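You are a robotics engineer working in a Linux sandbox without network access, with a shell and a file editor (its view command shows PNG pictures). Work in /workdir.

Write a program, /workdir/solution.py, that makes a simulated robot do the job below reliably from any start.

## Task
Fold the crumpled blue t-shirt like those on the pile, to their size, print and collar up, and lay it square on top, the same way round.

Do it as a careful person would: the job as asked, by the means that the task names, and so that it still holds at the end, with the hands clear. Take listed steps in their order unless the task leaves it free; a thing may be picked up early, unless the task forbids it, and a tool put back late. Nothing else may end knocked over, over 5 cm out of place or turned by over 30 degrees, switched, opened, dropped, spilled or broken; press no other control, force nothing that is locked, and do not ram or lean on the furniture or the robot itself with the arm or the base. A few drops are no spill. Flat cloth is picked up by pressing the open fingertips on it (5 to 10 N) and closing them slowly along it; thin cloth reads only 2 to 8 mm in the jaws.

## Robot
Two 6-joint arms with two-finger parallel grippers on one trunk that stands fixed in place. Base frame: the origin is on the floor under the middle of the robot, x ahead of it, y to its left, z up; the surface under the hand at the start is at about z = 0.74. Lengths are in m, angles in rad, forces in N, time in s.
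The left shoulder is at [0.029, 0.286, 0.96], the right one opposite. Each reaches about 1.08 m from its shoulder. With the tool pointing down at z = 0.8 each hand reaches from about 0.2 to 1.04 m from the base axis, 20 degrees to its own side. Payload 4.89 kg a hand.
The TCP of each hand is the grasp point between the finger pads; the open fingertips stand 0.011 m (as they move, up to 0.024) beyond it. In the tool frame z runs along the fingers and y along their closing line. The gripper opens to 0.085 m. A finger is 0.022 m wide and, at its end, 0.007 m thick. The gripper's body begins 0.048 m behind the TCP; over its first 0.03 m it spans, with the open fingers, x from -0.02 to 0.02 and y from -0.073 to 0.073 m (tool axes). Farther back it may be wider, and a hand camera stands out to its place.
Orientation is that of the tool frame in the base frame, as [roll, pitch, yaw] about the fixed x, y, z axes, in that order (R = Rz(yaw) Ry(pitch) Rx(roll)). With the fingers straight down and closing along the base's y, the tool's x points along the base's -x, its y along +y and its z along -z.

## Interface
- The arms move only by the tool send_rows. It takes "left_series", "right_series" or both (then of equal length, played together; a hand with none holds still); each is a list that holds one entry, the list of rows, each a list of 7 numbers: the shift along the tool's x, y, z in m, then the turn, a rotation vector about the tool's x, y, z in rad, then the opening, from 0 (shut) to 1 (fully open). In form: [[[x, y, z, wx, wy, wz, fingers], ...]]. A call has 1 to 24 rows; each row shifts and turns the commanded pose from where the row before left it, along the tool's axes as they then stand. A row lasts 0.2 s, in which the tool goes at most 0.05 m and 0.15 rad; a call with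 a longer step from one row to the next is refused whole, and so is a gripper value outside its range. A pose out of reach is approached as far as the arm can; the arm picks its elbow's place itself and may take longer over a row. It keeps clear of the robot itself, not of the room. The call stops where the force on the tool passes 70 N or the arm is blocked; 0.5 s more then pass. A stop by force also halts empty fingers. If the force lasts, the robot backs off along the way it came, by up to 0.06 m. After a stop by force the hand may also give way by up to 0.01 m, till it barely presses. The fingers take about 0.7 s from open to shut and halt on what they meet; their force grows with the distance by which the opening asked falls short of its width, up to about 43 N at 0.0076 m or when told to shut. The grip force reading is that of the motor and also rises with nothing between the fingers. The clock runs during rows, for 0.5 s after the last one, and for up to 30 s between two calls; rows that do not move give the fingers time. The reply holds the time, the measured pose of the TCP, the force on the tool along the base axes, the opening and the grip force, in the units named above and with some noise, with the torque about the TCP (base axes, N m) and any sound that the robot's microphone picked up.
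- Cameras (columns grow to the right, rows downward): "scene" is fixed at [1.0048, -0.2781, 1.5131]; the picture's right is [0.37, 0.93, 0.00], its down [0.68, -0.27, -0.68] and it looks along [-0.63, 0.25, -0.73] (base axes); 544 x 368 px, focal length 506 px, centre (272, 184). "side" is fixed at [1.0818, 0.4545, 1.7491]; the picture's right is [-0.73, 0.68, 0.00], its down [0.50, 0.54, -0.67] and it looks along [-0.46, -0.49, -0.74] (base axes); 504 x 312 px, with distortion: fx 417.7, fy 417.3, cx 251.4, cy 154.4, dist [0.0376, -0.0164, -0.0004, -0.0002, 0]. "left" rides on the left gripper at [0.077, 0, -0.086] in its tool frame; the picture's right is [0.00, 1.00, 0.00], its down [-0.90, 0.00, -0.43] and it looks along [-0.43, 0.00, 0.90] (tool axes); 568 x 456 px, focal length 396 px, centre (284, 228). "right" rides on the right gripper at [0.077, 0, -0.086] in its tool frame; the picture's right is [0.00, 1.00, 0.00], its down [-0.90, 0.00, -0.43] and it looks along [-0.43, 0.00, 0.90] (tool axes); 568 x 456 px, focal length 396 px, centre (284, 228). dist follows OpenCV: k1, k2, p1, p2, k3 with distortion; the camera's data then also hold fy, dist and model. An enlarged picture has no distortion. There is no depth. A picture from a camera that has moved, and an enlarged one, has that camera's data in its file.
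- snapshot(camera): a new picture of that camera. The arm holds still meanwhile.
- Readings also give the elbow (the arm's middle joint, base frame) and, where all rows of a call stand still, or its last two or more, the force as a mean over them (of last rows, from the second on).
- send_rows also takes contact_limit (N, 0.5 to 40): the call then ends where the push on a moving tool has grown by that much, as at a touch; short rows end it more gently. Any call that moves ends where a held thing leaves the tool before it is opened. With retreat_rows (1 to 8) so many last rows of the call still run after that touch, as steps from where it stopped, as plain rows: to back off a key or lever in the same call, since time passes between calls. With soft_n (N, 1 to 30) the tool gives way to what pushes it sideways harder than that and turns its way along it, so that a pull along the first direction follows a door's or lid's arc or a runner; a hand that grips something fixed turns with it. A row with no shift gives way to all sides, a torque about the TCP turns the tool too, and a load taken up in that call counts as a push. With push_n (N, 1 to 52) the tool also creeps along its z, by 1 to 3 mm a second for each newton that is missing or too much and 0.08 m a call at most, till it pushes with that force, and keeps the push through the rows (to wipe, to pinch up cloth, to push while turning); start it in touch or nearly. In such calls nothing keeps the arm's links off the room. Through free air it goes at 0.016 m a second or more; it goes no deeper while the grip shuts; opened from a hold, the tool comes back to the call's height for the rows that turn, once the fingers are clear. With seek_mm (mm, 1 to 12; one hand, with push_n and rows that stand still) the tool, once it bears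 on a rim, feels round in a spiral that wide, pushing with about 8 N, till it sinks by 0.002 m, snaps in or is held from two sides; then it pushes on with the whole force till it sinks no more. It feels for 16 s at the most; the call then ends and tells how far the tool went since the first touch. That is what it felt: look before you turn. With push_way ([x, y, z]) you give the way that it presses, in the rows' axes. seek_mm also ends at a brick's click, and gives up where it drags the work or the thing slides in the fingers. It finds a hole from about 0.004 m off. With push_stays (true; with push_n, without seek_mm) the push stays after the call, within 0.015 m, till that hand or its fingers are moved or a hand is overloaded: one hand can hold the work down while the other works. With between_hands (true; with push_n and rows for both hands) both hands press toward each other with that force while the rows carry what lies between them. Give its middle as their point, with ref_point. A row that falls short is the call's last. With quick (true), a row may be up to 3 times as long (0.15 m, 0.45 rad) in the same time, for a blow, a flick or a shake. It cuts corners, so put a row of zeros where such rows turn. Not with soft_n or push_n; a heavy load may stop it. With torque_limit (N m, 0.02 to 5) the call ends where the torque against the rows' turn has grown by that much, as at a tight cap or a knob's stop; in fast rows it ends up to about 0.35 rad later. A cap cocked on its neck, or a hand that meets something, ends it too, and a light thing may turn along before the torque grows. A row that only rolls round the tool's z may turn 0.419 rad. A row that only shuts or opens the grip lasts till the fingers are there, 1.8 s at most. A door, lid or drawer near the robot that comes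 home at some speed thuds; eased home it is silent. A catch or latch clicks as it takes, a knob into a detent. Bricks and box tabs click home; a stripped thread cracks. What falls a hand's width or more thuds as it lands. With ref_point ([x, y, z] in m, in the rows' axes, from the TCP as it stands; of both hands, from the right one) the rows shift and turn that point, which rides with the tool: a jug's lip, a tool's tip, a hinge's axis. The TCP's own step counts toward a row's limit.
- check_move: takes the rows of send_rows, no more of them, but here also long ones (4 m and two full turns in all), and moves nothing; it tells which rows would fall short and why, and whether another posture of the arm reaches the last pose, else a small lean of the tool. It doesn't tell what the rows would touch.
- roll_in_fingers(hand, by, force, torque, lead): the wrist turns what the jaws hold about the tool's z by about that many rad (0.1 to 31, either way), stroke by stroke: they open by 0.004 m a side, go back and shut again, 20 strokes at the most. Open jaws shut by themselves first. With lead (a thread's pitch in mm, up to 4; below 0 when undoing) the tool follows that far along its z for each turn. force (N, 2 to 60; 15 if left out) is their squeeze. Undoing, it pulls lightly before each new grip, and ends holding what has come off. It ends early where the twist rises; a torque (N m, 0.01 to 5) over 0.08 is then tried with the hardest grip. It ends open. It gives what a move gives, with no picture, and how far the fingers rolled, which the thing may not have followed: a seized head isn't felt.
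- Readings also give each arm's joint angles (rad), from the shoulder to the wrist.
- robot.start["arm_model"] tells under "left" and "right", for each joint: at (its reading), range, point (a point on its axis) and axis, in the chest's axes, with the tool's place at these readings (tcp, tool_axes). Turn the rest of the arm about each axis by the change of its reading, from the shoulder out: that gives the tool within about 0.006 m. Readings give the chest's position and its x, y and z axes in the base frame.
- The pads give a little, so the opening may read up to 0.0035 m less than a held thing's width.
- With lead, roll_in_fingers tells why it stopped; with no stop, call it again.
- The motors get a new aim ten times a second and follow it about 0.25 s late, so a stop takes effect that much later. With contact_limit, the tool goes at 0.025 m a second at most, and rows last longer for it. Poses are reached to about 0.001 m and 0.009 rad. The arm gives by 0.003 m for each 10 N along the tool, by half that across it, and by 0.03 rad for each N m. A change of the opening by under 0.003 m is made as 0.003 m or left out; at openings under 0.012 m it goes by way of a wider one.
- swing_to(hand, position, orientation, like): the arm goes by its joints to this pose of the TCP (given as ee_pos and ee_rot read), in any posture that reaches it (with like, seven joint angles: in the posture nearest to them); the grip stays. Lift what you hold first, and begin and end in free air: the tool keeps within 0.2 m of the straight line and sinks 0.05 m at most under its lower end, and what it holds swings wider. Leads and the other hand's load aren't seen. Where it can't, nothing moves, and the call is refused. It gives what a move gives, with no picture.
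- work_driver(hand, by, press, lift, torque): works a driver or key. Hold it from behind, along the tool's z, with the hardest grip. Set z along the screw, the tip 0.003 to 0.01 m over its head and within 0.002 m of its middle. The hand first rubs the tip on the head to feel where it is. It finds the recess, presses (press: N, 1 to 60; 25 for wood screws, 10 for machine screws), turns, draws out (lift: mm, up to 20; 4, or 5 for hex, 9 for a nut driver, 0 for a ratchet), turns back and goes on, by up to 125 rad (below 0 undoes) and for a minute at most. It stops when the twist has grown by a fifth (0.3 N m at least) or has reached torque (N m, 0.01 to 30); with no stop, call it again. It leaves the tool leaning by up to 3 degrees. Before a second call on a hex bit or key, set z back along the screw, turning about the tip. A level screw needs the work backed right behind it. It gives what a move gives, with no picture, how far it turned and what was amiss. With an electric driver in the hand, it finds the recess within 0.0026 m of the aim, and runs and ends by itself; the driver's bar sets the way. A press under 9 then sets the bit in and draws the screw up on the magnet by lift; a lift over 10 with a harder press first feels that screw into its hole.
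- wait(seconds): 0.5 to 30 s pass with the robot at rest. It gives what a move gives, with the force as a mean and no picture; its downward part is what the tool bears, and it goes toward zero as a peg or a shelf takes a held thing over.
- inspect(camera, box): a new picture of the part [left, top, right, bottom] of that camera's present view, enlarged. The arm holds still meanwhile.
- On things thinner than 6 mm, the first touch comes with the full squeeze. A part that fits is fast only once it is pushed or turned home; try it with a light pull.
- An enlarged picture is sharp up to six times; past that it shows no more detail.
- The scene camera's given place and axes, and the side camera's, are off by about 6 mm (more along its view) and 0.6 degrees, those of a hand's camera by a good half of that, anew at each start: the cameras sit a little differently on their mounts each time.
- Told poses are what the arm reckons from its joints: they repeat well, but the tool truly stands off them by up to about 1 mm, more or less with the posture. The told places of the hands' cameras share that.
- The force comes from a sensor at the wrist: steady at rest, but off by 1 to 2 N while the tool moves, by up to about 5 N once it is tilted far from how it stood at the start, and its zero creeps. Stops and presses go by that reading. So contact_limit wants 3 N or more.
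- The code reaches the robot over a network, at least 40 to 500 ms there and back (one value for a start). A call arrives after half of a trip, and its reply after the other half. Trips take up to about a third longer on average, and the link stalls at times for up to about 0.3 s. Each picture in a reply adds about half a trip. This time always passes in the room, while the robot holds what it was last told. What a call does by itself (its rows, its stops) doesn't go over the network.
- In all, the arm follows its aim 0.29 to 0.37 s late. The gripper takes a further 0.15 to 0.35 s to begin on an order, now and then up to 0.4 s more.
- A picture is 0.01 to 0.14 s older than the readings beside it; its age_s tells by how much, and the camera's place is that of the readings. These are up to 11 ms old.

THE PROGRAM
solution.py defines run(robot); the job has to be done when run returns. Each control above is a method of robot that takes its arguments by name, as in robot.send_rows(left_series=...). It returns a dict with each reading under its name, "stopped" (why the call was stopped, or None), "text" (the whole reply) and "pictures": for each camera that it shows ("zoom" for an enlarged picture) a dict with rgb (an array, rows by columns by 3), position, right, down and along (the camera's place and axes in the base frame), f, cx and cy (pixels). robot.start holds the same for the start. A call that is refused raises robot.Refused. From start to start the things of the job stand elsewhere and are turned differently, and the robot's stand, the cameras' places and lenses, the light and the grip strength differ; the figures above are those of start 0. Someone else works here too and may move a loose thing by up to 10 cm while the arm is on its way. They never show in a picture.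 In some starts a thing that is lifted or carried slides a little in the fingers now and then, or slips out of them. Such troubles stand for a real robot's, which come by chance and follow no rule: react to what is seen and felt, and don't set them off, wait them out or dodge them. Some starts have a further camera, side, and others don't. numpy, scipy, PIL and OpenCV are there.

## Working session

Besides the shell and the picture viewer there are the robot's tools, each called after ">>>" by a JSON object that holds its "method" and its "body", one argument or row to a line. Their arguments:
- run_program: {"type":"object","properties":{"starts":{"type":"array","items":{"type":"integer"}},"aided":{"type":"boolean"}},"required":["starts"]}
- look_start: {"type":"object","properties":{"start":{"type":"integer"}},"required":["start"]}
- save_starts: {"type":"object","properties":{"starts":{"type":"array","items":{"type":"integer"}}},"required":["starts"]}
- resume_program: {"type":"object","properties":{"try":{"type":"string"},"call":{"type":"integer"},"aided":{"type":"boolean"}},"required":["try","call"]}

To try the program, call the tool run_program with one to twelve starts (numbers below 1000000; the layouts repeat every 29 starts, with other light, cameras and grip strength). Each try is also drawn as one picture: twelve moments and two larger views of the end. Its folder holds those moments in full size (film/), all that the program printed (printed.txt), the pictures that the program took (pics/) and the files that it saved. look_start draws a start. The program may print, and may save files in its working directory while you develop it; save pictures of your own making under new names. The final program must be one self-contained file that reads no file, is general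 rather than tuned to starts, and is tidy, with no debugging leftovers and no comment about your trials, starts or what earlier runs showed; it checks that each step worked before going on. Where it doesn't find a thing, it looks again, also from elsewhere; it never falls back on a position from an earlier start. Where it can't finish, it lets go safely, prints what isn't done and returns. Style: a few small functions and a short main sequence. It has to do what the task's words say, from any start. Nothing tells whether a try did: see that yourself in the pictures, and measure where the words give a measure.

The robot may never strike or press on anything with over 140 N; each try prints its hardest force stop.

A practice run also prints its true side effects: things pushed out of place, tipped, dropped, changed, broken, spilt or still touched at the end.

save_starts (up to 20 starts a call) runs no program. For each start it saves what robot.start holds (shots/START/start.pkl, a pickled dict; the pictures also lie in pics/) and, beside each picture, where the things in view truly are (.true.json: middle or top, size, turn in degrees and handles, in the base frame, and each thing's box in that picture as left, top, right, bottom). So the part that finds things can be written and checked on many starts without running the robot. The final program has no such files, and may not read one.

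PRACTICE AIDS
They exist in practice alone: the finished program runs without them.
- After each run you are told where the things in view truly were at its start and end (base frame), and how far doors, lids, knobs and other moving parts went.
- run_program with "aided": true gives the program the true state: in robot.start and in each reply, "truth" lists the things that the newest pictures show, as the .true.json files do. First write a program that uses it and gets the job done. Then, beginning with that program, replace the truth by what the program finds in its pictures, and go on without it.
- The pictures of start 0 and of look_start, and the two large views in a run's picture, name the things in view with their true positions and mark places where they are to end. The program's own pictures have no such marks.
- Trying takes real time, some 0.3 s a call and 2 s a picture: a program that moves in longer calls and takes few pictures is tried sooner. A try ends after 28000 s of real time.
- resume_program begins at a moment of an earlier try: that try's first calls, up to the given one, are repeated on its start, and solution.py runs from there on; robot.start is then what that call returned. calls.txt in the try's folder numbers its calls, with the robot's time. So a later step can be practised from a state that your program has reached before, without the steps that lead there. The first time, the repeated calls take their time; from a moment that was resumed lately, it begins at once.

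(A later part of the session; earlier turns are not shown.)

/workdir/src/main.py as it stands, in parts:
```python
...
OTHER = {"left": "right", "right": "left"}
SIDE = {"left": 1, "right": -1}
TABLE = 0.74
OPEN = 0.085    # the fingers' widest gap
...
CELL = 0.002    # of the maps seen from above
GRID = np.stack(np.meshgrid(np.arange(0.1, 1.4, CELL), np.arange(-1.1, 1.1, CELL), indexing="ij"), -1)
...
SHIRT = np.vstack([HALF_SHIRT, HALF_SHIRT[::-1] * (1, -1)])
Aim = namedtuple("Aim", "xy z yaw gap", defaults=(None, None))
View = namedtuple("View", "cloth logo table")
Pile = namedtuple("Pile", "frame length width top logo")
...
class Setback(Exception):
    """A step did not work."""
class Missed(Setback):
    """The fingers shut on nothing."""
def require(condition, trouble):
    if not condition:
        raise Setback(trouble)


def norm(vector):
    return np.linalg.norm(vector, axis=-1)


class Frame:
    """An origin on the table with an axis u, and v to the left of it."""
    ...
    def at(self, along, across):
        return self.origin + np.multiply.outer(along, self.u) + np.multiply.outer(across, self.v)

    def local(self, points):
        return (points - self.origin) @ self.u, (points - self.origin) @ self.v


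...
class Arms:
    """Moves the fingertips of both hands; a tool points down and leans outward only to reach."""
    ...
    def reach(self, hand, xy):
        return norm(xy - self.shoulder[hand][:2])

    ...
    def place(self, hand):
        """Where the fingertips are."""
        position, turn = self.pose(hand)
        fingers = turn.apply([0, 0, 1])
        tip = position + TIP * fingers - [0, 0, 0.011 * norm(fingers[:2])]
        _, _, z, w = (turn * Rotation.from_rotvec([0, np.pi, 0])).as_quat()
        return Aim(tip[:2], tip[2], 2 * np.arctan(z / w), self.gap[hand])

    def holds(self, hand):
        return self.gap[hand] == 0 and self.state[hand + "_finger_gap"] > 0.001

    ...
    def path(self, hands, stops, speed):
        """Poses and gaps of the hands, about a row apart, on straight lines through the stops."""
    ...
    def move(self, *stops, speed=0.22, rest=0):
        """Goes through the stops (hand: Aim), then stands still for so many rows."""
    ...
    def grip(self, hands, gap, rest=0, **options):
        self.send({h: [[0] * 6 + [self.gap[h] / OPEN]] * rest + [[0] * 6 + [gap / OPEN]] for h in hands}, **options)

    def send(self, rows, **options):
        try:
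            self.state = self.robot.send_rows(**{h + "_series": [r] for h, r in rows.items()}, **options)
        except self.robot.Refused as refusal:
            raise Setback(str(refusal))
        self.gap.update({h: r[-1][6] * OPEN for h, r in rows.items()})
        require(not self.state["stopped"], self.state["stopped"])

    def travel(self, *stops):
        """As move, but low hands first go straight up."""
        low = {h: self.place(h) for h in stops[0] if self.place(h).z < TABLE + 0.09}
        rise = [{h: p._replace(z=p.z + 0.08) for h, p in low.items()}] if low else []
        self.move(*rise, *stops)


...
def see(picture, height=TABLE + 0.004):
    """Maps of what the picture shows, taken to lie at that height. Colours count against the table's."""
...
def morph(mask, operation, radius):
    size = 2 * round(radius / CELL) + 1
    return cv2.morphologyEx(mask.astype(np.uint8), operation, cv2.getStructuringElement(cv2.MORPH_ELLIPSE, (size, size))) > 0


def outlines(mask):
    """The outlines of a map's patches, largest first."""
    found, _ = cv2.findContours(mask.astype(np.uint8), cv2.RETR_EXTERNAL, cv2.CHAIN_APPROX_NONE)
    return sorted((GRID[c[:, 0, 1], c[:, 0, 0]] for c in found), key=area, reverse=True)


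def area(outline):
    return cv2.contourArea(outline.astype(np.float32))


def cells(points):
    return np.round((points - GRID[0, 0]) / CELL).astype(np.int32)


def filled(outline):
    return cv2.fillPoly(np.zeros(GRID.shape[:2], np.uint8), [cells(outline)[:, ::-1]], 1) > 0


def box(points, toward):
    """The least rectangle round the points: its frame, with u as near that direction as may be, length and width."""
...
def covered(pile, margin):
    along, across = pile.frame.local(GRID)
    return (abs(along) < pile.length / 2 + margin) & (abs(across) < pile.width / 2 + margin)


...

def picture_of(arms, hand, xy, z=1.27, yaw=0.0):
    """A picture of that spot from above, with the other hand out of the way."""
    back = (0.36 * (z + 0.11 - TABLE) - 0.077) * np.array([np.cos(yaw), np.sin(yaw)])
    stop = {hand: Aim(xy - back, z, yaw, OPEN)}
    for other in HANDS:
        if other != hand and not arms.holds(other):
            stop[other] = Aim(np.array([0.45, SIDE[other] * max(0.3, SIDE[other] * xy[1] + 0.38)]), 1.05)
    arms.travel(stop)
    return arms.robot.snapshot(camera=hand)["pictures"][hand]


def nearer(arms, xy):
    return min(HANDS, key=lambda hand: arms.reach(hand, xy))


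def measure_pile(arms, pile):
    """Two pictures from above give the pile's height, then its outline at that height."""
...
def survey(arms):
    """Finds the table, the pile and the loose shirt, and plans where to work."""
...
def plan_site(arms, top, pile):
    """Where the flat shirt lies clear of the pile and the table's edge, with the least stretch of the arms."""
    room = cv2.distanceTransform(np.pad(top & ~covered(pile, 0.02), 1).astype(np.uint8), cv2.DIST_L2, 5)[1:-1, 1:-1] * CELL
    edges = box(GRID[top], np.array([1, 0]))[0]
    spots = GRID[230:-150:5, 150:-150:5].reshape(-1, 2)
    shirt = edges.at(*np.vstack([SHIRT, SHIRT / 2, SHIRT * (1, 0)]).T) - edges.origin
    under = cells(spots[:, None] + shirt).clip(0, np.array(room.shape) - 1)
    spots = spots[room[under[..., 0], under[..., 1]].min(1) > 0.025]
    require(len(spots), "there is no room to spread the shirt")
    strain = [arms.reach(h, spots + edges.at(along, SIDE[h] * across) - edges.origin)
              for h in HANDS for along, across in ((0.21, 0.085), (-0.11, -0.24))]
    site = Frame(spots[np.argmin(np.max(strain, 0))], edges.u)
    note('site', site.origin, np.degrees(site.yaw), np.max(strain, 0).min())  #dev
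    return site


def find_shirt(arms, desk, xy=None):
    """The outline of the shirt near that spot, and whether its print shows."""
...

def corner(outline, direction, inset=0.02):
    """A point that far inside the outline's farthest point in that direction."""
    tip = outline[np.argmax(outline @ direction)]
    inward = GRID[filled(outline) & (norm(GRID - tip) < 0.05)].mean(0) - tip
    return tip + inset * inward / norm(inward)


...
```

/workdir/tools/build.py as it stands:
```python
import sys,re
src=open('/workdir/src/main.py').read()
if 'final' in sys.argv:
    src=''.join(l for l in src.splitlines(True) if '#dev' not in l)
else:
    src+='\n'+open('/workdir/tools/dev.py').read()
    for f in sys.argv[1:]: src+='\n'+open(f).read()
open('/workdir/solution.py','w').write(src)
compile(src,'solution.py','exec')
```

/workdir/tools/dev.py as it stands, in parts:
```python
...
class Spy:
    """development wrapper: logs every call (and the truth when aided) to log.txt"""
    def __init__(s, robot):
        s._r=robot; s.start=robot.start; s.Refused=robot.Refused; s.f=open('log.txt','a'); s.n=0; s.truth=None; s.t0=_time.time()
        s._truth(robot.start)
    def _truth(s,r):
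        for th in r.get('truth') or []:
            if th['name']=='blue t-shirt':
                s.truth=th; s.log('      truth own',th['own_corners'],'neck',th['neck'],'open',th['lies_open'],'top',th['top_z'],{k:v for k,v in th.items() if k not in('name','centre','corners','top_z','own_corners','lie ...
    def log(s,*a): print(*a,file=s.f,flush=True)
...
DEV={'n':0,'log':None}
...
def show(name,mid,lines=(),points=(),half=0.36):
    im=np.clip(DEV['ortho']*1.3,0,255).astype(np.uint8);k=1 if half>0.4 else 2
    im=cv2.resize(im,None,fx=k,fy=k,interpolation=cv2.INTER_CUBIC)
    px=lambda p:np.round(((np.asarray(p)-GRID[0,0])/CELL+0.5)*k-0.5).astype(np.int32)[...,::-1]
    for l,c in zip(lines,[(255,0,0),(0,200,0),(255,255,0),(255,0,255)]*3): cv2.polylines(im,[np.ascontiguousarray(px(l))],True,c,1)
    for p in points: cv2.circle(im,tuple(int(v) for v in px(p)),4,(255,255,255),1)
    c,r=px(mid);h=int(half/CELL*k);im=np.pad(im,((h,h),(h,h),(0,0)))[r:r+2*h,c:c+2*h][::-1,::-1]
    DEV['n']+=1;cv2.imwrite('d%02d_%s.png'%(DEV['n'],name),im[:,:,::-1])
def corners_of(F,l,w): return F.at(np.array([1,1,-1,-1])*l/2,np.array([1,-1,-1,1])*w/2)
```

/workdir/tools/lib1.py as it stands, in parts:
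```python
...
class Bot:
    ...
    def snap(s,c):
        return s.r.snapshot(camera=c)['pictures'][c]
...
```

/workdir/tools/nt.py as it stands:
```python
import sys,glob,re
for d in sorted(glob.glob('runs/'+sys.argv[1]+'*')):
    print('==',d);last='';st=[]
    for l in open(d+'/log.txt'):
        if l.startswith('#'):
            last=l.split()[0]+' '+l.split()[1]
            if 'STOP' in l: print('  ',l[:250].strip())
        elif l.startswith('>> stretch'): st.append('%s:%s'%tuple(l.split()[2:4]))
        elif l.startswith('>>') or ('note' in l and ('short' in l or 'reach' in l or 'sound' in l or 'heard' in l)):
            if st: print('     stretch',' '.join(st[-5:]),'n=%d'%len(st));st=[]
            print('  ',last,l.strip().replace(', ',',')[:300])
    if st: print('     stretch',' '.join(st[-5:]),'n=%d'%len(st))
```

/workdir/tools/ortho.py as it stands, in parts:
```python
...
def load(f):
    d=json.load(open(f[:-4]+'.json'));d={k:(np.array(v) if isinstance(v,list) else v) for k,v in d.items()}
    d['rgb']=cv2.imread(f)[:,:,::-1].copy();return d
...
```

View /workdir/view/a.png

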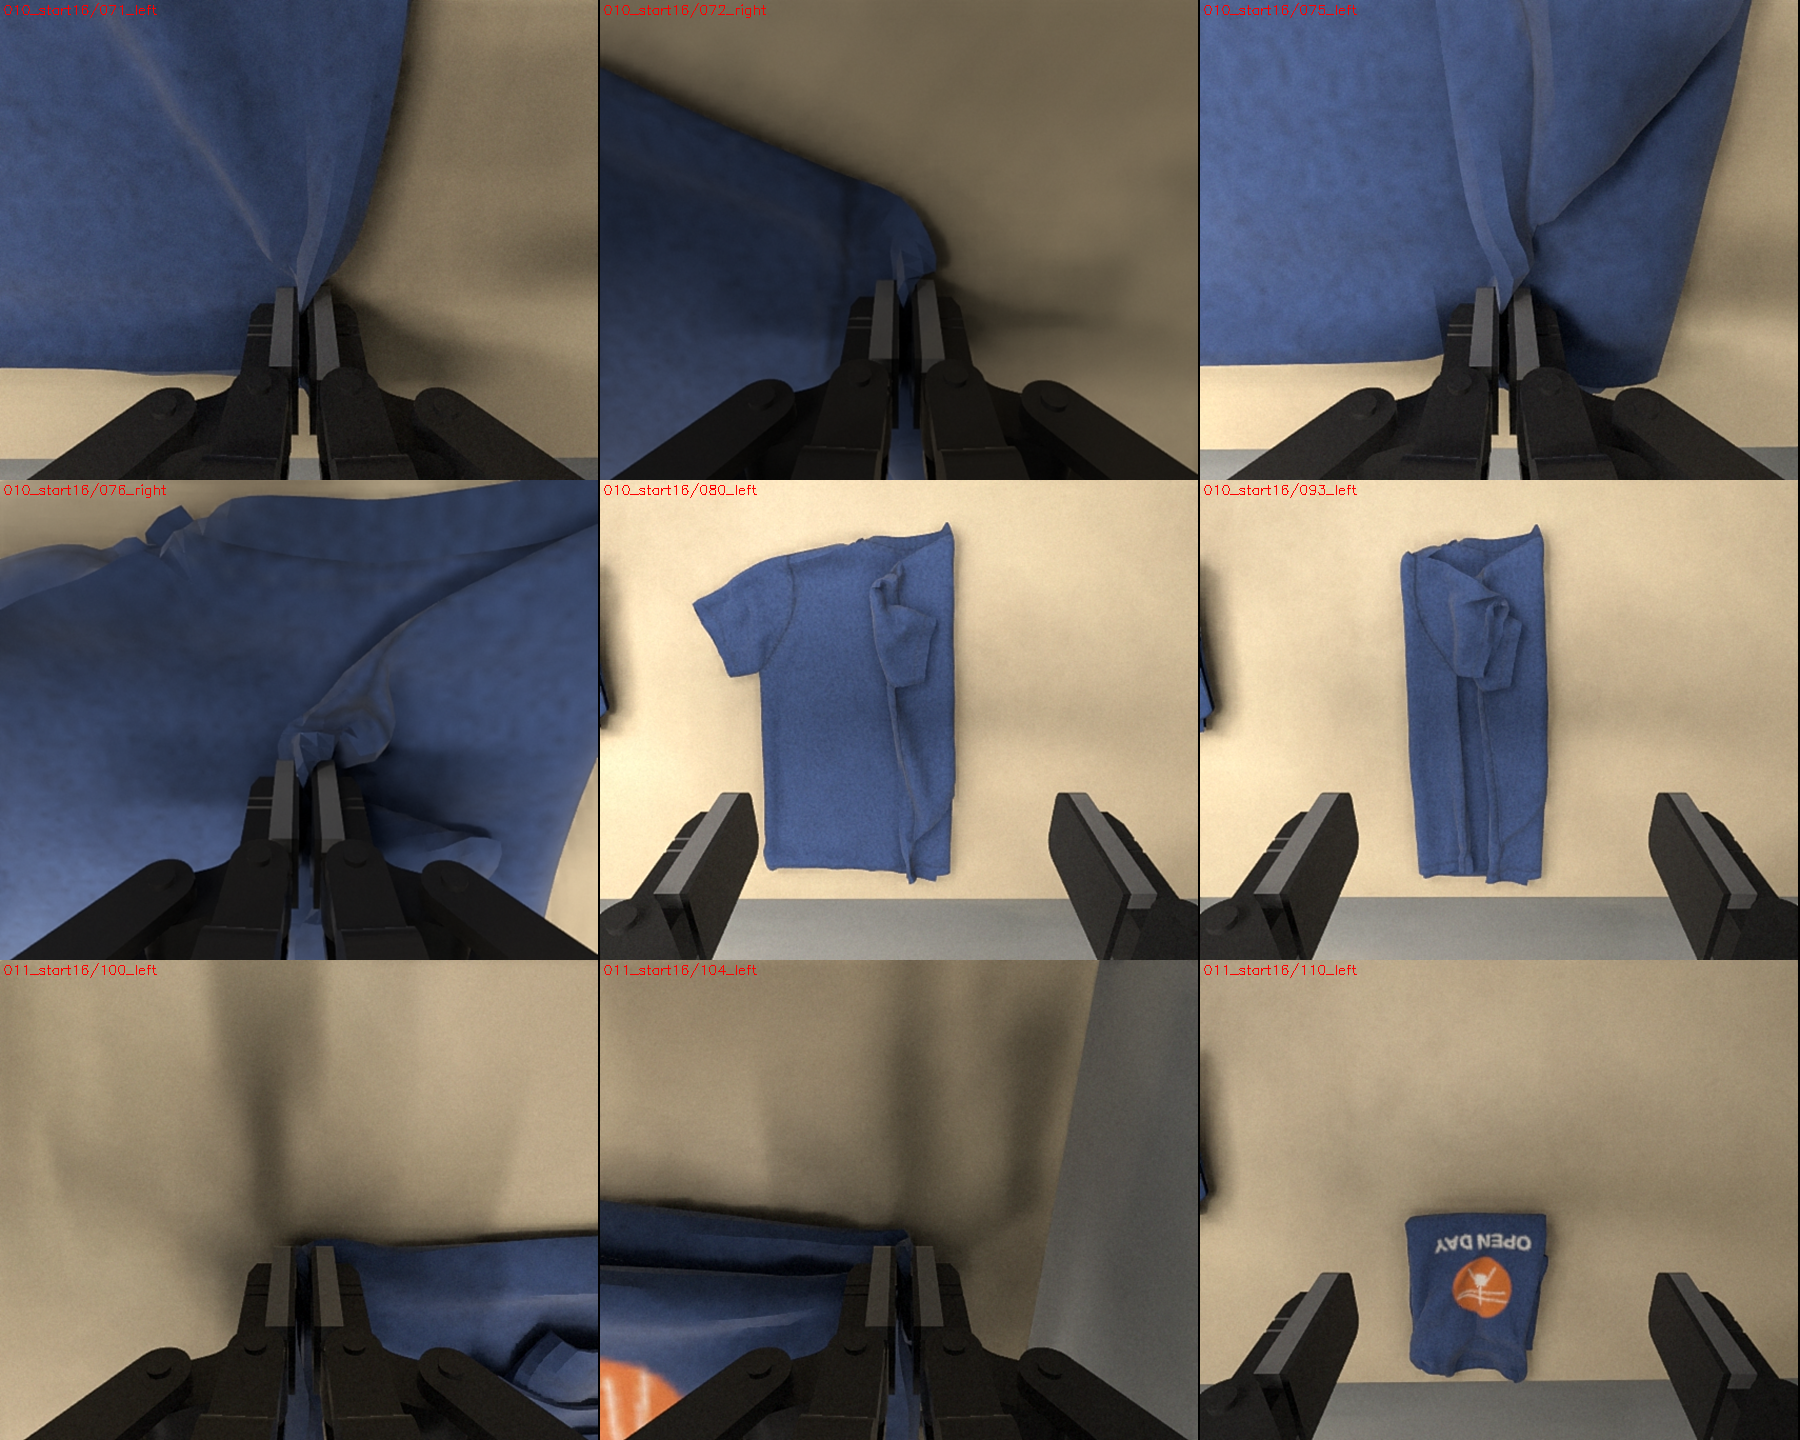

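```bash
cd /workdir && cat tools/ortho.py | head -30; cat tools/t3.py; cat src/x_check.py; grep -A1 -E "^#(78|79) " runs/018_start16/log.txt | cut -c1-250; grep -B3 ">> flat" runs/018_start27/log.txt runs/018_start0/log.txt| cut -c1-250; python -c "
import pickle;D=pickle.load(open('shots/0/start.pkl','rb'));print(D['arm_model']['left']['range'],D['arm_model']['left']['point']);print(D.keys())"; ls shots
```

```text
import numpy as np,cv2,json
def load(f):
    d=json.load(open(f[:-4]+'.json'));d={k:(np.array(v) if isinstance(v,list) else v) for k,v in d.items()}
    d['rgb']=cv2.imread(f)[:,:,::-1].copy();return d
def project(p,P):
    d=np.asarray(P)-p['position'];z=d@p['along']
    return np.stack([p['cx']+p['f']*(d@p['right'])/z,p['cy']+p['f']*(d@p['down'])/z],-1)
def ortho(p,res=0.004,z=0.74,x0=0.1,x1=1.5,y0=-1.1,y1=1.1):
    xs=np.arange(x1,x0,-res);ys=np.arange(y1,y0,-res)
    X,Y=np.meshgrid(xs,ys,indexing='ij')
    uv=project(p,np.stack([X,Y,np.full_like(X,z)],-1)).astype(np.float32)
    return cv2.remap(p['rgb'],uv[...,0],uv[...,1],cv2.INTER_LINEAR)
import sys,glob,pickle,time;sys.path.insert(0,'tools')
from ortho import load
exec(open('src/main.py').read());exec(open('tools/dev.py').read())
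note=lambda *a:print(*[np.round(x,3) if not isinstance(x,str) else x for x in a]); show=lambda *a,**k:None
T=pickle.load(open('tools/tables.pkl','rb'))
class R: start=pickle.load(open('shots/0/start.pkl','rb'))
arms=Arms(R)
for s in range(29):
    t=T[s];pile=Pile(Frame(t['pile'],np.array([np.cos(t['yaw']),np.sin(t['yaw'])])),0.235,0.21,0.78,None)
    print(s,end=' ');plan_site(arms,filled(t['box']),pile)
o=outlines(see(load('runs/008_start16/pics/060_left.png')).cloth)[0]
F=flat_frame(o,Frame((0.6,0.1),np.array([1.,0])));print(F.origin,F.yaw,misfit(o,F),corner(o,np.array([1,.8])))
def run(robot):
    f=open('log.txt','a')
    arms=Arms(robot)
    arms.move({'left':Aim(np.array([0.5,0.25]),1.0),'right':Aim(np.array([0.5,-0.2]),1.0)},rest=2)
    print(arms.state['text'],list(arms.state),file=f)
    print(arms.place('left'),arms.place('right'),file=f)
    def check(*stops):
        rows={}
        for h in HANDS:
            p,R=arms.pose(h); rows[h]=[]
            for s in stops:
                xy,z=s[h]; o=xy-arms.shoulder[h][:2]
                q,Q=arms.tool_pose(h,xy,z,np.arctan2(o[1],o[0]))
                rows[h].append([float(v) for v in (*R.inv().apply(q-p),*(R.inv()*Q).as_rotvec(),0.4)]);p,R=q,Q
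        try: r=robot.check_move(**{h+'_series':[rows[h]] for h in HANDS})['text']
        except robot.Refused as e: r='REFUSED '+str(e)
        return r.replace('\n',' / ')[:330]
    for c in ((0.53,0.0),(0.53,0.1),(0.57,0.17),(0.61,0.18),(0.67,0.0),(0.67,0.13),(0.66,0.27),(0.76,0.0),(0.76,0.15)):
        F=Frame(c,np.array([1.,0]))
        for k in (1,-1):
            for a,b in (HANDS,HANDS[::-1]):
                hem=[(F.at(0.21,k*0.155),0.82),(F.at(0.21,k*0.155),0.745),(F.at(0.21,k*0.105),0.8),(F.at(0.21,k*0.055),0.755)]
                sl=[(F.at(-0.11,k*0.24),0.82),(F.at(-0.11,k*0.24),0.745),(F.at(-0.11,k*0.105),0.86),(F.at(-0.11,-k*0.03),0.755)]
                rho=max(arms.reach(a,p) for p,z in hem),max(arms.reach(b,p) for p,z in sl)
                if max(rho)<1.065: print(c,k,'hem',a,np.round(rho,2),check(*[{a:p,b:q} for p,q in zip(hem,sl)]),file=f)
        print(c,'half',check(*[{h:(F.at(s,SIDE[h]*0.083),z) for h in HANDS} for s,z in((0.21,0.82),(0.21,0.745),(0,0.93),(-0.21,0.76))]),file=f)
    f.close()
#78 t=158.7 real=3/689 send_rows [16]   L [0.4085, 0.0689, 1.2942] F[0.9, -0.9, -0.8] gap 0.0853 0.1 | R [0.4518, -0.3101, 1.0754] F[-0.2, -0.2, -0.2] gap 0.0397 0.1
      truth own [[0.775, 0.231, 0.746], [0.776, -0.085, 0.742], [0.432, -0.102, 0.741], [0.435, 0.228, 0.741]] neck [0.306, 0.085, 0.742] open 0.9 top 0.776 {}
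#79 t=None real=1/690 snapshot  {'camera': 'left'}  
      note taken
runs/018_start27/log.txt-#46 t=None real=1/468 snapshot  {'camera': 'left'}  
runs/018_start27/log.txt-      note taken
runs/018_start27/log.txt-      truth own [[0.826, 0.146, 0.742], [0.831, -0.16, 0.742], [0.471, -0.239, 0.749], [0.515, 0.231, 0.742]] neck [0.377, 0.019, 0.742] open 0.92 top 0.772 {}
runs/018_start27/log.txt:>> flat 0.334 0.472 -0.465 -0.208
--
runs/018_start0/log.txt-#48 t=None real=1/433 snapshot  {'camera': 'left'}  
runs/018_start0/log.txt-      note taken
runs/018_start0/log.txt-      truth own [[0.875, 0.24, 0.744], [0.876, -0.07, 0.742], [0.487, -0.107, 0.741], [0.483, 0.314, 0.749]] neck [0.415, 0.09, 0.742] open 0.92 top 0.784 {}
runs/018_start0/log.txt:>> flat 0.342 0.478 -0.366 0.057
[[-2.96706, 2.96706], [-1.65806, 1.95477], [0.0, 0.0], [0.03491, 2.86234], [-1.15192, 4.76475], [-2.96706, 2.96706], [-3.05433, 3.05433]] [[0.06, 0.42, 0.0], [0.0289, 0.2855, 0.0], [0.0289, 0.2855, 0.0], [0.0874, 0.4065, 0.424], [0.4645, 0.3194, 0.3615], [0.4359, 0.1956, 0.3615], [0.5334, 0.1732, 0.2615]]
dict_keys(['stopped', 'text', 't', 'left_ee_pos', 'left_ee_rot', 'left_contact_force', 'left_ft_torque', 'left_finger_gap', 'left_grip_force', 'left_joint angles', 'left_elbow', 'right_ee_pos', 'right_ee_rot', 'right_contact_force', 'right_ft_torque', 'right_finger_gap', 'right_grip_force', 'right_joint angles', 'right_elbow', 'chest position', 'chest axes', 'pictures', 'arm_model'])
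0
1
10
11
12
13
14
15
16
17
18
19
2
20
21
22
23
24
25
26
27
28
3
4
5
6
7
8
9
```

```bash
cd /workdir && cat > tools/t4.py <<'E'
import sys,glob,pickle,time;sys.path.insert(0,'tools')
from ortho import load
exec(open('src/main.py').read());exec(open('tools/dev.py').read())
note=lambda *a:None
site=Frame((0.6,0.1),np.array([1.,0]))
for run,n in (('018_start16','091_left'),('018_start27',None),('018_start0',None)):
    for f in sorted(glob.glob(f'runs/{run}/pics/*_left.png')):
        o=outlines(see(load(f)).cloth)[0]
        if 0.16<area(o)<0.19:
            print(f,area(o),[o[np.argmax(o@d)].round(3) for d in (np.array([1,.8]),np.array([1,-.8]))], o[:,0].min().round(3))
import numpy as np
P={}
for s in range(29):
    D=pickle.load(open(f'shots/{s}/start.pkl','rb'));P[s]=np.round(np.r_[D['left_ee_pos'],D['right_ee_pos']],3).tolist()
print(P)
E
python tools/t4.py; python -c "
import pickle,numpy as np
T=pickle.load(open('/workdir/tools/tables.pkl','rb'))
for s in range(29): print(s,np.round(T[s]['pile'],2),round(np.degrees(T[s]['yaw'])),{k:np.round(v,2).tolist() for k,v in T[s].items() if k not in('pile','yaw','box')},np.round(T[s]['box'].min(0),2),np.round(T[s]['box'].max(0),2))"
```

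```text
0 [ 0.61 -0.32] -3 {'heap': [0.6, -0.06]} [ 0.41 -0.74] [1.11 0.65]
1 [ 0.81 -0.24] -14 {'heap': [0.74, 0.06]} [ 0.49 -0.67] [1.21 0.76]
2 [ 0.54 -0.31] 3 {'heap': [0.44, 0.06]} [ 0.2  -0.65] [0.92 0.75]
3 [ 0.68 -0.18] 26 {'heap': [0.56, 0.18]} [ 0.35 -0.5 ] [1.06 0.9 ]
4 [ 0.68 -0.42] -16 {'heap': [0.64, -0.04]} [ 0.41 -0.75] [1.12 0.66]
5 [ 0.73 -0.3 ] -30 {'heap': [0.64, 0.08]} [ 0.45 -0.7 ] [1.17 0.7 ]
6 [ 0.84 -0.38] -24 {'heap': [0.72, -0.03]} [ 0.5  -0.75] [1.21 0.66]
7 [ 0.7  -0.35] 29 {'heap': [0.57, 0.02]} [ 0.41 -0.74] [1.11 0.65]
8 [ 0.73 -0.34] -24 {'heap': [0.71, 0.14]} [ 0.5  -0.65] [1.2  0.75]
9 [ 0.72 -0.48] 28 {'heap': [0.65, -0.2]} [ 0.45 -0.91] [1.16 0.5 ]
10 [ 0.68 -0.28] 30 {'heap': [0.57, 0.1]} [ 0.36 -0.6 ] [1.07 0.81]
11 [ 0.66 -0.34] -11 {'heap': [0.62, -0.06]} [ 0.41 -0.75] [1.12 0.66]
12 [ 0.54 -0.31] 12 {'heap': [0.53, 0.05]} [ 0.3  -0.66] [1.02 0.74]
13 [ 0.55 -0.42] -17 {'heap': [0.55, 0.04]} [ 0.3  -0.76] [1.01 0.65]
14 [ 0.67 -0.11] 19 {'heap': [0.65, 0.32]} [ 0.4  -0.46] [1.12 0.96]
15 [ 0.56 -0.24] -27 {'heap': [0.56, 0.12]} [ 0.3  -0.65] [1.   0.75]
16 [ 0.53 -0.34] -2 {'heap': [0.46, -0.02]} [ 0.24 -0.75] [0.92 0.66]
17 [ 0.44 -0.48] 27 {'heap': [0.42, -0.06]} [ 0.21 -0.86] [0.92 0.56]
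18 [ 0.61 -0.28] -6 {'heap': [0.66, -0.04]} [ 0.4  -0.75] [1.1  0.65]
19 [ 0.59 -0.63] -11 {'heap': [0.57, -0.25]} [ 0.31 -0.95] [1.02 0.46]
20 [ 0.66 -0.28] -1 {'heap': [0.64, 0.05]} [ 0.41 -0.75] [1.11 0.65]
21 [ 0.44 -0.34] 1 {'heap': [0.46, -0.05]} [ 0.26 -0.8 ] [0.96 0.61]
22 [ 0.62 -0.1 ] -33 {'heap': [0.84, 0.17]} [ 0.13 -0.72] [1.74 0.89]
23 [ 0.74 -0.42] 11 {'heap': [0.63, -0.02]} [ 0.46 -0.8 ] [1.16 0.63]
24 [ 0.6  -0.32] -2 {'heap': [0.53, -0.08]} [ 0.3  -0.76] [1.02 0.65]
25 [ 0.43 -0.39] 10 {'heap': [0.38, -0.06]} [ 0.21 -0.76] [0.92 0.65]
26 [ 0.73 -0.42] -17 {'heap': [0.78, -0.07]} [ 0.5  -0.75] [1.19 0.66]
27 [ 0.68 -0.6 ] 20 {'heap': [0.56, -0.33]} [ 0.35 -1.  ] [1.06 0.4 ]
28 [ 0.62 -0.21] 11 {'heap': [0.52, 0.14]} [ 0.31 -0.66] [1.02 0.75]Traceback (most recent call last):
  File "/workdir/tools/t4.py", line 3, in <module>
    exec(open('src/main.py').read());exec(open('tools/dev.py').read())
    ~~~~^^^^^^^^^^^^^^^^^^^^^^^^^^^^
  File "<string>", line 6, in <module>
    from ._kdtree import *
    from ._ckdtree import cKDTree, cKDTreeNode  # type: ignore[import-not-found]
    ^^^^^^^^^^^^^^^^^^^^^^^^^^^^^^^^^^^^^^^^^^
  File "scipy/spatial/_ckdtree.pyx", line 11, in init scipy.spatial._ckdtree
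    from ._base import *
    from ._sputils import (asmatrix, check_reshape_kwargs, check_shape,
                           get_sum_dtype, isdense, isscalarlike, _todata,
                           matrix, validateaxis, getdtype, is_pydata_spmatrix)
    from scipy._lib._util import np_long, np_ulong
    from scipy._lib._array_api import (Array, array_namespace, is_lazy_array,
                                       is_numpy, is_marray, xp_result_device,
                                       xp_size, xp_result_type)
    from scipy._lib.array_api_compat import (
    ...<11 lines>...
    )
    from numpy import *  # noqa: F403  # pyright: ignore[reportWildcardImportFromLibrary]
    ^^^^^^^^^^^^^^^^^^^
  File "<frozen importlib._bootstrap>", line 1418, in _handle_fromlist
  File "<frozen importlib._bootstrap>", line 1420, in _handle_fromlist
    import numpy.f2py as f2py
    from . import diagnose, f2py2e
    from . import (
    ...<8 lines>...
    )
    from .crackfortran import markoutercomma
    from pathlib import Path
    from ._local import *
    import ntpath
  File "<frozen importlib._bootstrap>", line 1360, in _find_and_load
  File "<frozen importlib._bootstrap>", line 1331, in _find_and_load_unlocked
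  File "<frozen importlib._bootstrap>", line 935, in _load_unlocked
  File "<frozen importlib._bootstrap>", line 1176, in exec_module
  File "<frozen ntpath>", line 172, in <module>
  File "/workdir/tools/nt.py", line 2, in <module>
    for d in sorted(glob.glob('runs/'+sys.argv[1]+'*')):
                                      ~~~~~~~~^^^
IndexError: list index out of range
```

```bash
cd /workdir && mv tools/nt.py tools/notes.py && rm -rf tools/__pycache__ && python tools/t4.py
```

```text
runs/018_start16/pics/103_left.png 0.16334199830744606 [array([0.782, 0.228]), array([ 0.794, -0.088])] 0.298
runs/018_start27/pics/063_left.png 0.16233199956238534 [array([0.834, 0.146]), array([ 0.824, -0.152])] 0.36
runs/018_start0/pics/064_left.png 0.16472599777302316 [array([0.88, 0.25]), array([ 0.886, -0.072])] 0.406
{0: [0.534, 0.173, 1.08, 0.696, -0.342, 1.041], 1: [0.587, 0.318, 1.092, 0.612, -0.133, 1.034], 2: [0.576, 0.308, 1.057, 0.555, -0.078, 1.005], 3: [0.44, 0.527, 1.061, 0.56, 0.022, 1.068], 4: [0.534, 0.172, 1.031, 0.675, -0.343, 1.071], 5: [0.618, 0.276, 1.106, 0.587, -0.2, 1.0], 6: [0.588, 0.188, 1.033, 0.689, -0.314, 1.04], 7: [0.577, 0.281, 1.003, 0.546, -0.297, 1.006], 8: [0.647, 0.321, 1.061, 0.523, -0.201, 1.074], 9: [0.544, 0.135, 1.008, 0.508, -0.36, 1.052], 10: [0.559, 0.487, 1.054, 0.558, -0.052, 1.008], 11: [0.534, 0.173, 1.005, 0.592, -0.275, 1.01], 12: [0.59, 0.414, 1.077, 0.578, -0.192, 1.085], 13: [0.524, 0.199, 1.032, 0.507, -0.24, 1.076], 14: [0.434, 0.565, 1.093, 0.618, -0.018, 1.008], 15: [0.674, 0.44, 1.082, 0.547, -0.124, 1.074], 16: [0.606, 0.18, 1.026, 0.603, -0.346, 1.094], 17: [0.554, 0.084, 1.036, 0.527, -0.497, 1.018], 18: [0.533, 0.171, 1.091, 0.62, -0.264, 1.088], 19: [0.557, 0.06, 1.037, 0.418, -0.499, 1.081], 20: [0.539, 0.153, 1.005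, 0.552, -0.217, 1.031], 21: [0.55, 0.109, 1.081, 0.54, -0.298, 1.102], 22: [0.515, 0.359, 1.027, 0.55, -0.105, 1.074], 23: [0.573, 0.184, 1.009, 0.602, -0.41, 1.022], 24: [0.648, 0.263, 1.046, 0.537, -0.284, 1.072], 25: [0.538, 0.156, 1.076, 0.675, -0.242, 1.027], 26: [0.568, 0.257, 1.009, 0.562, -0.237, 1.042], 27: [0.56, 0.003, 1.061, 0.51, -0.571, 1.057], 28: [0.534, 0.389, 1.054, 0.55, -0.108, 1.035]}
```

```bash
cd /workdir && cp src/main.py src/main_018.py && python - <<'E'
s=open('src/main.py').read()
head=s[:s.index('def corner(outline')]
head=head.replace('View = namedtuple','Pick = namedtuple("Pick", "xy out")    # a spot to pinch, and the way from it to the cloth\'s edge\nView = namedtuple')
# parking
head=head.replace('''    def travel(self, *stops):
        """As move, but low hands first go straight up."""
        low = {h: self.place(h) for h in stops[0] if self.place(h).z < TABLE + 0.09}
        rise = [{h: p._replace(z=p.z + 0.08) for h, p in low.items()}] if low else []
        self.move(*rise, *stops)
''','''    def travel(self, first, *stops):
        """As move, but an idle hand makes way, and low hands first go straight up."""
        for hand, aim in list(first.items()):
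            idle = OTHER[hand]
            if idle not in first and not self.holds(idle):
                first = {**first, idle: Aim(np.array([0.45, SIDE[idle] * max(0.3, SIDE[idle] * aim.xy[1] + 0.38)]), 1.05)}
        low = {h: self.place(h) for h in first if self.place(h).z < TABLE + 0.09}
        rise = [{h: p._replace(z=p.z + 0.06) for h, p in low.items()}] if low else []
        self.move(*rise, first, *stops)
''')
a=head.index('def picture_of');b=head.index('def nearer')
head=head[:a]+'''def picture_of(arms, hand, xy, z=1.27, yaw=0.0):
    """A picture of that spot from above."""
    back = (0.36 * (z + 0.11 - TABLE) - 0.077) * np.array([np.cos(yaw), np.sin(yaw)])
    arms.travel({hand: Aim(xy - back, z, yaw, OPEN)})
    return arms.robot.snapshot(camera=hand)["pictures"][hand]


'''+head[b:]
head=head.replace('''    shirt = edges.at(*np.vstack([SHIRT, SHIRT / 2, SHIRT * (1, 0)]).T) - edges.origin
''','''    shirt = edges.at(*np.vstack([SHIRT, SHIRT / 2, SHIRT * (1, 0), SHIRT * (-1, 0.9)]).T) - edges.origin
''').replace('''    strain = [arms.reach(h, spots + edges.at(along, SIDE[h] * across) - edges.origin)
              for h in HANDS for along, across in ((0.21, 0.085), (-0.11, -0.24))]
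''','''    strain = [arms.reach(h, spots + edges.at(0.22, SIDE[h] * 0.06) - edges.origin) for h in HANDS]
''')
tail='''def corner(outline, direction, bite=0.025):
    """The pick that far inside the outline's farthest point in that direction."""
    tip = outline[np.argmax(outline @ direction)]
    out = tip - GRID[filled(outline) & (norm(GRID - tip) < 0.05)].mean(0)
    return Pick(tip - bite * out / norm(out), out / norm(out))


def rim(outline, xy, out, bite=0.02):
    """The pick that far inside the place where a line from that spot leaves the outline."""
    along, across = Frame(xy, out).local(outline)
    require(np.any(abs(across) < 0.006), "the shirt's edge is not where it should be")
    return Pick(xy + (along[abs(across) < 0.006].max() - bite) * out, out)


# ---------------------------------------------------------------- handling cloth

def pinch(arms, picks, gap=0.036, floor=TABLE):
    """Presses one fingertip on the cloth (hand: Pick), and sweeps the edge in to it with the other."""
    aims, sweep = {}, {}
    for h, (xy, out) in picks.items():
        arm = Frame(xy, xy - arms.shoulder[h][:2])
        if arms.reach(h, xy) > 0.9:
            out = arm.v * np.sign(arm.v @ out)
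        easy = arm.yaw - 0.3 * SIDE[h]
        yaw = easy + (np.arctan2(out[1], out[0]) - easy) % np.pi - np.pi / 2
        aims[h] = Aim(xy + gap / 2 * out, floor + 0.06, yaw, gap)
        sweep[h] = gap / 6 * np.sign(out[0] * np.sin(yaw) - out[1] * np.cos(yaw))
    arms.travel(aims, {h: aim._replace(z=floor + 0.008) for h, aim in aims.items()})
    arms.send({h: [[0, float(step * sweep[h]), 0, 0, 0, 0, share * gap / OPEN] for step, share in
                   ((0, 1), (0, 1), (0, 1), (1, 0.67), (1, 0.33), (1, 0), (0, 0))] for h in picks}, push_n=7)
    snap(arms, picks)  #dev
    if not all(arms.holds(h) for h in picks):
        arms.grip(picks, gap)
        raise Missed("the fingers missed the cloth")


def retried(step):
    """After a miss, the step begins again with a fresh look."""
    def again(*args):
        for _ in range(2):
            try:
                return step(*args)
            except Missed as miss:
                print(miss)
                note('MISS')  #dev
        return step(*args)
    return again


def release(arms, ways):
    """Lets go, and strokes the pinched ends down flat in those directions."""
    arms.grip(ways, 0.024)
    arms.move({h: arms.place(h)._replace(xy=arms.place(h).xy + 0.03 * way / norm(way)) for h, way in ways.items()},
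              speed=0.1)


def abreast(frame, along, span, z, square=False):
    """Aims side by side; square turns the fingers to shut along the frame."""
    return {h: Aim(frame.at(along, SIDE[h] * span / 2), z, frame.yaw - SIDE[h] * np.pi / 2 if square else None)
            for h in HANDS}


def stretch(arms, site, along, z, span, step):
    """Lifts the cloth and parts the hands till it is taut between them; gives that span."""
    arms.travel(abreast(site, along, span, z))
    slack = np.inf
    while True:
        arms.move(abreast(site, along, span, z), rest=2)
        pull = np.subtract(arms.state["right_mean force"], arms.state["left_mean force"])[:2] @ site.v
        slack = min(slack, pull)
        note('stretch', span, pull)  #dev
        if pull > slack + 2.5:
            return span
        span += step
        require(span < 0.65, "the shirt does not come taut")


def lay(arms, site, start, end, span, hang):
    """Brushes the hanging cloth down on the table between those places along the site, and lets go."""
    way = np.sign(end - start)
    arms.move(abreast(site, start, span, TABLE + hang + 0.03),
              abreast(site, start + 0.05 * way, span, TABLE + hang - 0.05),
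              abreast(site, end - 0.08 * way, span, TABLE + 0.06),
              abreast(site, end, span - 0.008, TABLE + 0.012))
    release(arms, {h: SIDE[h] * site.v for h in HANDS})


def fold_over(arms, picks, ends, height):
    """Carries the pinched spots over to their ends in half circles, and lets go."""
    ways = {h: ends[h] - picks[h].xy for h in picks}
    arms.move(*({h: Aim(picks[h].xy + way * (1 - np.cos(np.pi * share)) / 2,
                        TABLE + height * share + 0.45 * norm(way) * np.sin(np.pi * share), arms.place(h).yaw)
                 for h, way in ways.items()} for share in np.linspace(0, 1, 9)[1:]), speed=0.16)
    release(arms, ways)


# ---------------------------------------------------------------- spreading

@retried
def pick_tip(arms, desk, xy):
    """Pinches an outstanding tip: one on the left, or on the right of a shirt spread face up. Gives the hand."""
    outline, face_up = find_shirt(arms, desk, xy)
    outward = outline - GRID[filled(outline)].mean(0)
    side = -1 if face_up and area(outline) > 0.1 else 1
    merit = norm(outward) + 0.4 * side * outward @ desk.site.v - covered(desk.pile, 0.05)[tuple(cells(outline).T)]
    tip = corner(outline, outward[np.argmax(merit)])
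    show('heap', outline.mean(0), [outline], [tip.xy])  #dev
    hand = "left" if arms.reach("left", tip.xy) < 0.95 else "right"
    pinch(arms, {hand: tip})
    return hand


def trail(arms, site, hand):
    """Lets the shirt hang from the hand, then draws it out so that its lowest corner lies on the table."""
    foot = site.at(-0.08, -SIDE[hand] * 0.1)
    arms.move({hand: arms.place(hand)._replace(z=max(arms.place(hand).z, TABLE + 0.25))})
    arms.travel({hand: Aim(foot, TABLE + 0.6)})
    arms.move({hand: Aim(foot + 0.03 * SIDE[hand] * site.v, TABLE + 0.53)},
              {hand: Aim(site.at(-0.03, SIDE[hand] * 0.25), TABLE + 0.3)})
    return foot


@retried
def pick_tail(arms, desk, hand, foot):
    """Pinches the end of the trail with that hand; gives its distance from the other hand."""
    held = arms.place(OTHER[hand])
    view = see(picture_of(arms, hand, foot + 0.05 * SIDE[hand] * desk.site.v, 1.12))
    patches = outlines(view.cloth & desk.top & ~covered(desk.pile, 0.012) & (norm(GRID - foot) < 0.35))
    require(patches, "the shirt's lowest corner is not in view")
    tip = corner(patches[0], foot - held.xy, 0.022)
    show('tail', foot, [patches[0]], [tip.xy])  #dev
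    pinch(arms, {hand: tip})
    return np.hypot(norm(tip.xy - held.xy), held.z - TABLE)


def lay_by_ends(arms, desk, hand):
    """A shirt hung by a cuff or a hem corner has the corner opposite, or the other cuff, lowest."""
    for _ in range(3):
        foot = trail(arms, desk.site, hand)
        span = pick_tail(arms, desk, OTHER[hand], foot)
        span = stretch(arms, desk.site, 0.08, TABLE + 0.39, span - 0.02, 0.024)
        if span > 0.46:
            return lay(arms, desk.site, 0.2, -0.19, span - 0.02, 0.35)
        arms.move(abreast(desk.site, 0.05, 0.25, TABLE + 0.3))
        arms.grip([hand], 0.04)
        arms.move({hand: Aim(desk.site.at(-0.1, SIDE[hand] * 0.4), TABLE + 0.3)})
        hand = OTHER[hand]
    raise Setback("no two opposite corners were found")


def find_hem(outline, site):
    """Picks at the corners of the hem, if that lies straight along the far side."""
    ends = [outline[np.argmax(outline @ (site.u + 0.8 * SIDE[h] * site.v))] for h in HANDS]
    hem = Frame(np.mean(ends, 0), np.array([[0, 1], [-1, 0]]) @ (ends[0] - ends[1]))
    along, across = hem.local(outline)
    width = norm(ends[0] - ends[1])
    body = filled(outline)[tuple(cells(hem.at(*np.mgrid[-0.15:-0.025:0.01, -0.12:0.12:0.01])).T)]
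    note('hem?', width, along.max(), body.mean(), np.degrees(hem.yaw - site.yaw), np.ptp(across[along > -0.12]))  #dev
    if 0.27 < width < 0.37 and along.max() < 0.025 and body.mean() > 0.95 and np.ptp(across[along > -0.12]) < 0.39:
        return {h: rim(outline, hem.at(-0.018, 0), SIDE[h] * hem.v) for h in HANDS}


@retried
def lay_by_cuffs(arms, desk):
    """Unless the hem shows, the shirt lies as a triangle: one cuff is its peak, the other an end of its base."""
    site = desk.site
    outline, _ = find_shirt(arms, desk, site.at(-0.03, 0))
    show('triangle', site.origin, [outline])  #dev
    if find_hem(outline, site):
        return
    ends = [corner(outline, side * site.v - 0.5 * site.u) for side in (1, -1)]
    peak = corner(outline, site.u)
    cuffs = sorted([peak, max(ends, key=lambda end: norm(end.xy - peak.xy))], key=lambda pick: -pick.xy @ site.v)
    span = norm(cuffs[0].xy - cuffs[1].xy)
    note('cuffs', span)  #dev
    require(span > 0.39, "the second sleeve does not show")
    pinch(arms, dict(zip(HANDS, cuffs)))
    span = stretch(arms, site, 0.1, TABLE + 0.4, span - 0.05, 0.024)
    lay(arms, site, 0.22, -0.19, span - 0.02, 0.36)


@retried
def lay_by_hem(arms, desk, outline):
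    site = desk.site
    hem = find_hem(outline, site)
    show('hem', site.origin, [outline], [p.xy for p in (hem or {}).values()])  #dev
    require(hem, "the hem does not show")
    pinch(arms, hem)
    span = stretch(arms, site, -0.15, TABLE + 0.5, norm(hem["left"].xy - hem["right"].xy) - 0.025, 0.012)
    lay(arms, site, max(-0.33, 0.28 - site.origin[0]), 0.2, span - 0.006, 0.45)


def flat_frame(outline, site):
    """The middle of the flat shirt with u toward its hem, from the body's two sides and its ends."""
    body = outline[site.local(outline)[0] > site.local(outline)[0].max() - 0.24]
    frame = box(body, site.u)[0]
    lines = [edge_line(outline, frame, side, -0.1, 0.08) for side in (1, -1)]
    frame = Frame((lines[0].origin + lines[1].origin) / 2, lines[0].u + lines[1].u)
    along, across = frame.local(outline)
    hem = np.median(along[(abs(across) < 0.12) & (along > 0)])
    note('flat', norm(lines[0].origin - lines[1].origin), hem - along.min(), np.degrees(lines[0].yaw), np.degrees(lines[1].yaw))  #dev
    return Frame(frame.at(hem - 0.23, 0), frame.u)


def edge_line(outline, frame, side, start, end):
    """The straight line through that side of the outline between two places along the frame."""
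    along, across = frame.local(outline)
    edge = (along > start) & (along < end) & (side * across > 0)
    require(edge.sum() > 20, "the shirt has no straight side")
    slope, offset = np.polyfit(along[edge], across[edge], 1)
    return Frame(frame.at(0, offset), frame.u + slope * frame.v)


def misfit(outline, frame):
    """Areas: of the body that the outline lacks, and of the outline beyond a flat shirt's."""
    cloth, shirt = filled(outline), filled(frame.at(*SHIRT.T))
    body = morph(shirt, cv2.MORPH_ERODE, 0.012) & (abs(frame.local(GRID)[1]) < 0.155)
    return (body & ~cloth).sum() * CELL ** 2, (cloth & ~morph(shirt, cv2.MORPH_DILATE, 0.03)).sum() * CELL ** 2


def spread(arms, desk, xy):
    """Lays the shirt flat and face down, with its collar toward the robot; gives its outline and frame."""
    lay_by_ends(arms, desk, pick_tip(arms, desk, xy))
    lay_by_cuffs(arms, desk)
    outline, _ = find_shirt(arms, desk)
    for _ in range(3):
        lay_by_hem(arms, desk, outline)
        outline, face_up = find_shirt(arms, desk)
        frame = flat_frame(outline, desk.site)
        lacking, beyond = misfit(outline, frame)
        note('misfit', lacking * 1e4, beyond * 1e4, face_up)  #dev
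        show('flat', desk.site.origin, [outline, frame.at(*SHIRT.T)])  #dev
        require(not face_up, "the shirt lies face up")
        if lacking < 0.001 and beyond < 0.001:
            return outline, frame
    raise Setback("the shirt does not lie flat")


# ---------------------------------------------------------------- folding

def fold_side(arms, desk, outline, crease, hand):
    """Turns that hand's side of the shirt in over the crease: the sleeve, then the hem's corner."""
    out = SIDE[hand] * crease.v
    sleeve = rim(outline, corner(outline, out - 0.2 * crease.u).xy, out)
    hem = rim(outline, corner(outline, crease.u + 0.8 * out).xy, out)
    end = lambda pick: pick.xy - (2 * (pick.xy - crease.origin) @ out - 0.006) * out
    show('side', outline.mean(0), [outline, crease.at(np.array([-0.3, 0.3]), np.zeros(2))], [sleeve.xy, hem.xy, end(sleeve), end(hem)])  #dev
    if VAR['two']:  #dev
        picks = {hand: sleeve, OTHER[hand]: hem} if VAR['two'] == 1 else {hand: hem, OTHER[hand]: sleeve}  #dev
        pinch(arms, picks)  #dev
        return fold_over(arms, picks, {h: end(p) for h, p in picks.items()}, 0.018)  #dev
    for pick, height in ((sleeve, 0.02), (hem, 0.014)):
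        pinch(arms, {hand: pick})
        fold_over(arms, {hand: pick}, {hand: end(pick)}, height)
        if pick is sleeve: find_shirt(arms, desk); show('half', outline.mean(0), [outline])  #dev


def fold_sides(arms, desk, outline, frame):
    width = desk.pile.width + 0.004
    fold_side(arms, desk, outline, Frame(frame.at(0, -width / 2), frame.u), "right")
    outline, _ = find_shirt(arms, desk, frame.origin)
    edge = edge_line(outline, frame, -1, -0.17, 0.19)
    note('edge', frame.local(edge.origin), np.degrees(edge.yaw - frame.yaw), -width / 2)  #dev
    fold_side(arms, desk, outline, Frame(edge.at(0, width), edge.u), "left")


@retried
def fold_in_half(arms, desk):
    """Lays the collar on the hem."""
    outline, _ = find_shirt(arms, desk)
    strip, length, width = box(outline, desk.site.u)
    note('strip', length, width, area(outline) / length / width)  #dev
    picks = {h: rim(outline, strip.at(0, SIDE[h] * (width / 2 - 0.022)), -strip.u) for h in HANDS}
    ends = {h: strip.at(*np.multiply(strip.local(picks[h].xy), (-1, 1.04))) for h in HANDS}
    show('strip', strip.origin, [corners_of(strip, length, width)], [p.xy for p in picks.values()] + list(ends.values()))  #dev
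    pinch(arms, picks)
    fold_over(arms, picks, ends, 0.025)
    return strip.at(length / 4, 0)


@retried
def stack(arms, desk, xy):
    """Lifts the packet by the ends of its fold, and brushes it down on the pile."""
    pile = measure_pile(arms, desk.pile)
    hand = nearer(arms, pile.frame.origin)
    view = see(picture_of(arms, hand, xy, 1.12), TABLE + 0.012)
    patches = outlines(view.cloth & desk.top & ~covered(pile, 0.012))
    require(patches, "the folded shirt is not in view")
    packet, length, width = box(patches[0], desk.site.u)
    note('packet', length, width, area(patches[0]) / length / width)  #dev
    span, bite = width - 0.044, 0.022
    picks = {h: rim(patches[0], packet.at(0, SIDE[h] * span / 2), -packet.u, bite) for h in HANDS}
    show('packet', packet.origin, [corners_of(packet, length, width)], [p.xy for p in picks.values()], half=0.2)  #dev
    pinch(arms, picks, 0.042)
    arms.move(abreast(packet, -0.07, span, TABLE + 0.12, True),
              abreast(packet, 0.05, span, pile.top + length + 0.02, True),
              abreast(pile.frame, 0.15, span, pile.top + length + 0.02, True), speed=0.16, rest=2)
    cams(arms)  #dev
    arms.move(*(abreast(pile.frame, along, span, pile.top + height, True) for along, height in
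                ((0.12, length - 0.03), (0.04, length - 0.08), (-0.06, 0.07), (bite - length / 2, 0.02))), speed=0.12)
    release(arms, {h: -pile.frame.u for h in HANDS})
    view = see(picture_of(arms, hand, pile.frame.origin, 1.12, pile.frame.yaw), pile.top + 0.015)
    show('final', pile.frame.origin, [corners_of(*pile[:3])], [pile.logo], half=0.2)  #dev


def let_go(arms):
    """Puts down whatever the hands hold."""
    holding = [h for h in HANDS if arms.holds(h)]
    if holding:
        arms.move({h: arms.place(h)._replace(z=min(arms.place(h).z, TABLE + 0.12)) for h in holding})
    arms.grip(HANDS, 0.04)


def run(robot):
    robot = Spy(robot)  #dev
    arms = Arms(robot)
    try:
        desk, xy = survey(arms)
        for attempt in range(2):  #dev
            try:  #dev
                flat = spread(arms, desk, xy); break  #dev
            except Setback as setback:  #dev
                note('SETBACK', str(setback)); let_go(arms); xy = None  #dev
        else: return  #dev
        fold_sides(arms, desk, *flat)
        stack(arms, desk, fold_in_half(arms, desk))
    except Setback as setback:
        print("not done:", setback)
        note('SETBACK', str(setback))  #dev
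'''
open('src/main.py','w').write(head+tail)
E
python - <<'E'
import pickle,numpy as np
P={}
for s in range(29):
    D=pickle.load(open(f'/workdir/shots/{s}/start.pkl','rb'));P[s]=np.round(np.r_[D['left_ee_pos'],D['right_ee_pos']],3).tolist()
d=open('/workdir/tools/dev.py').read()
d=d.replace("        s._truth(robot.start)\n","        s._truth(robot.start)\n        p=np.r_[robot.start['left_ee_pos'],robot.start['right_ee_pos']]; DEV['layout']=min(LAYOUT,key=lambda k:np.linalg.norm(p-LAYOUT[k])); VAR.update(VARS.get(DEV['layout'],{})); s.log('>> layout',DEV['layout'],VAR)\n")
d+=f"LAYOUT={P}\nVAR={{}};VARS={{}}\n"+'''def snap(arms,hands):
    if VAR.get('snap'):
        for h in hands: arms.robot.snapshot(camera=h)
def cams(arms):
    if VAR.get('snap'):
        for c in ('scene','side'):
            if c in arms.robot.start['pictures']: arms.robot.snapshot(camera=c)
'''
open('/workdir/tools/dev.py','w').write(d)
E
cat > src/v.py <<'E'
VAR.update(two=0,snap=1)
VARS={16:dict(two=2),24:dict(two=1),12:dict(two=1)}
E
python tools/build.py src/v.py && sed -i '$d' tools/t3.py && sed -i '$d' tools/t3.py && sed -i '$d' tools/t3.py && python tools/t3.py | tr '\n' ';'
```

```text
(no output)
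```

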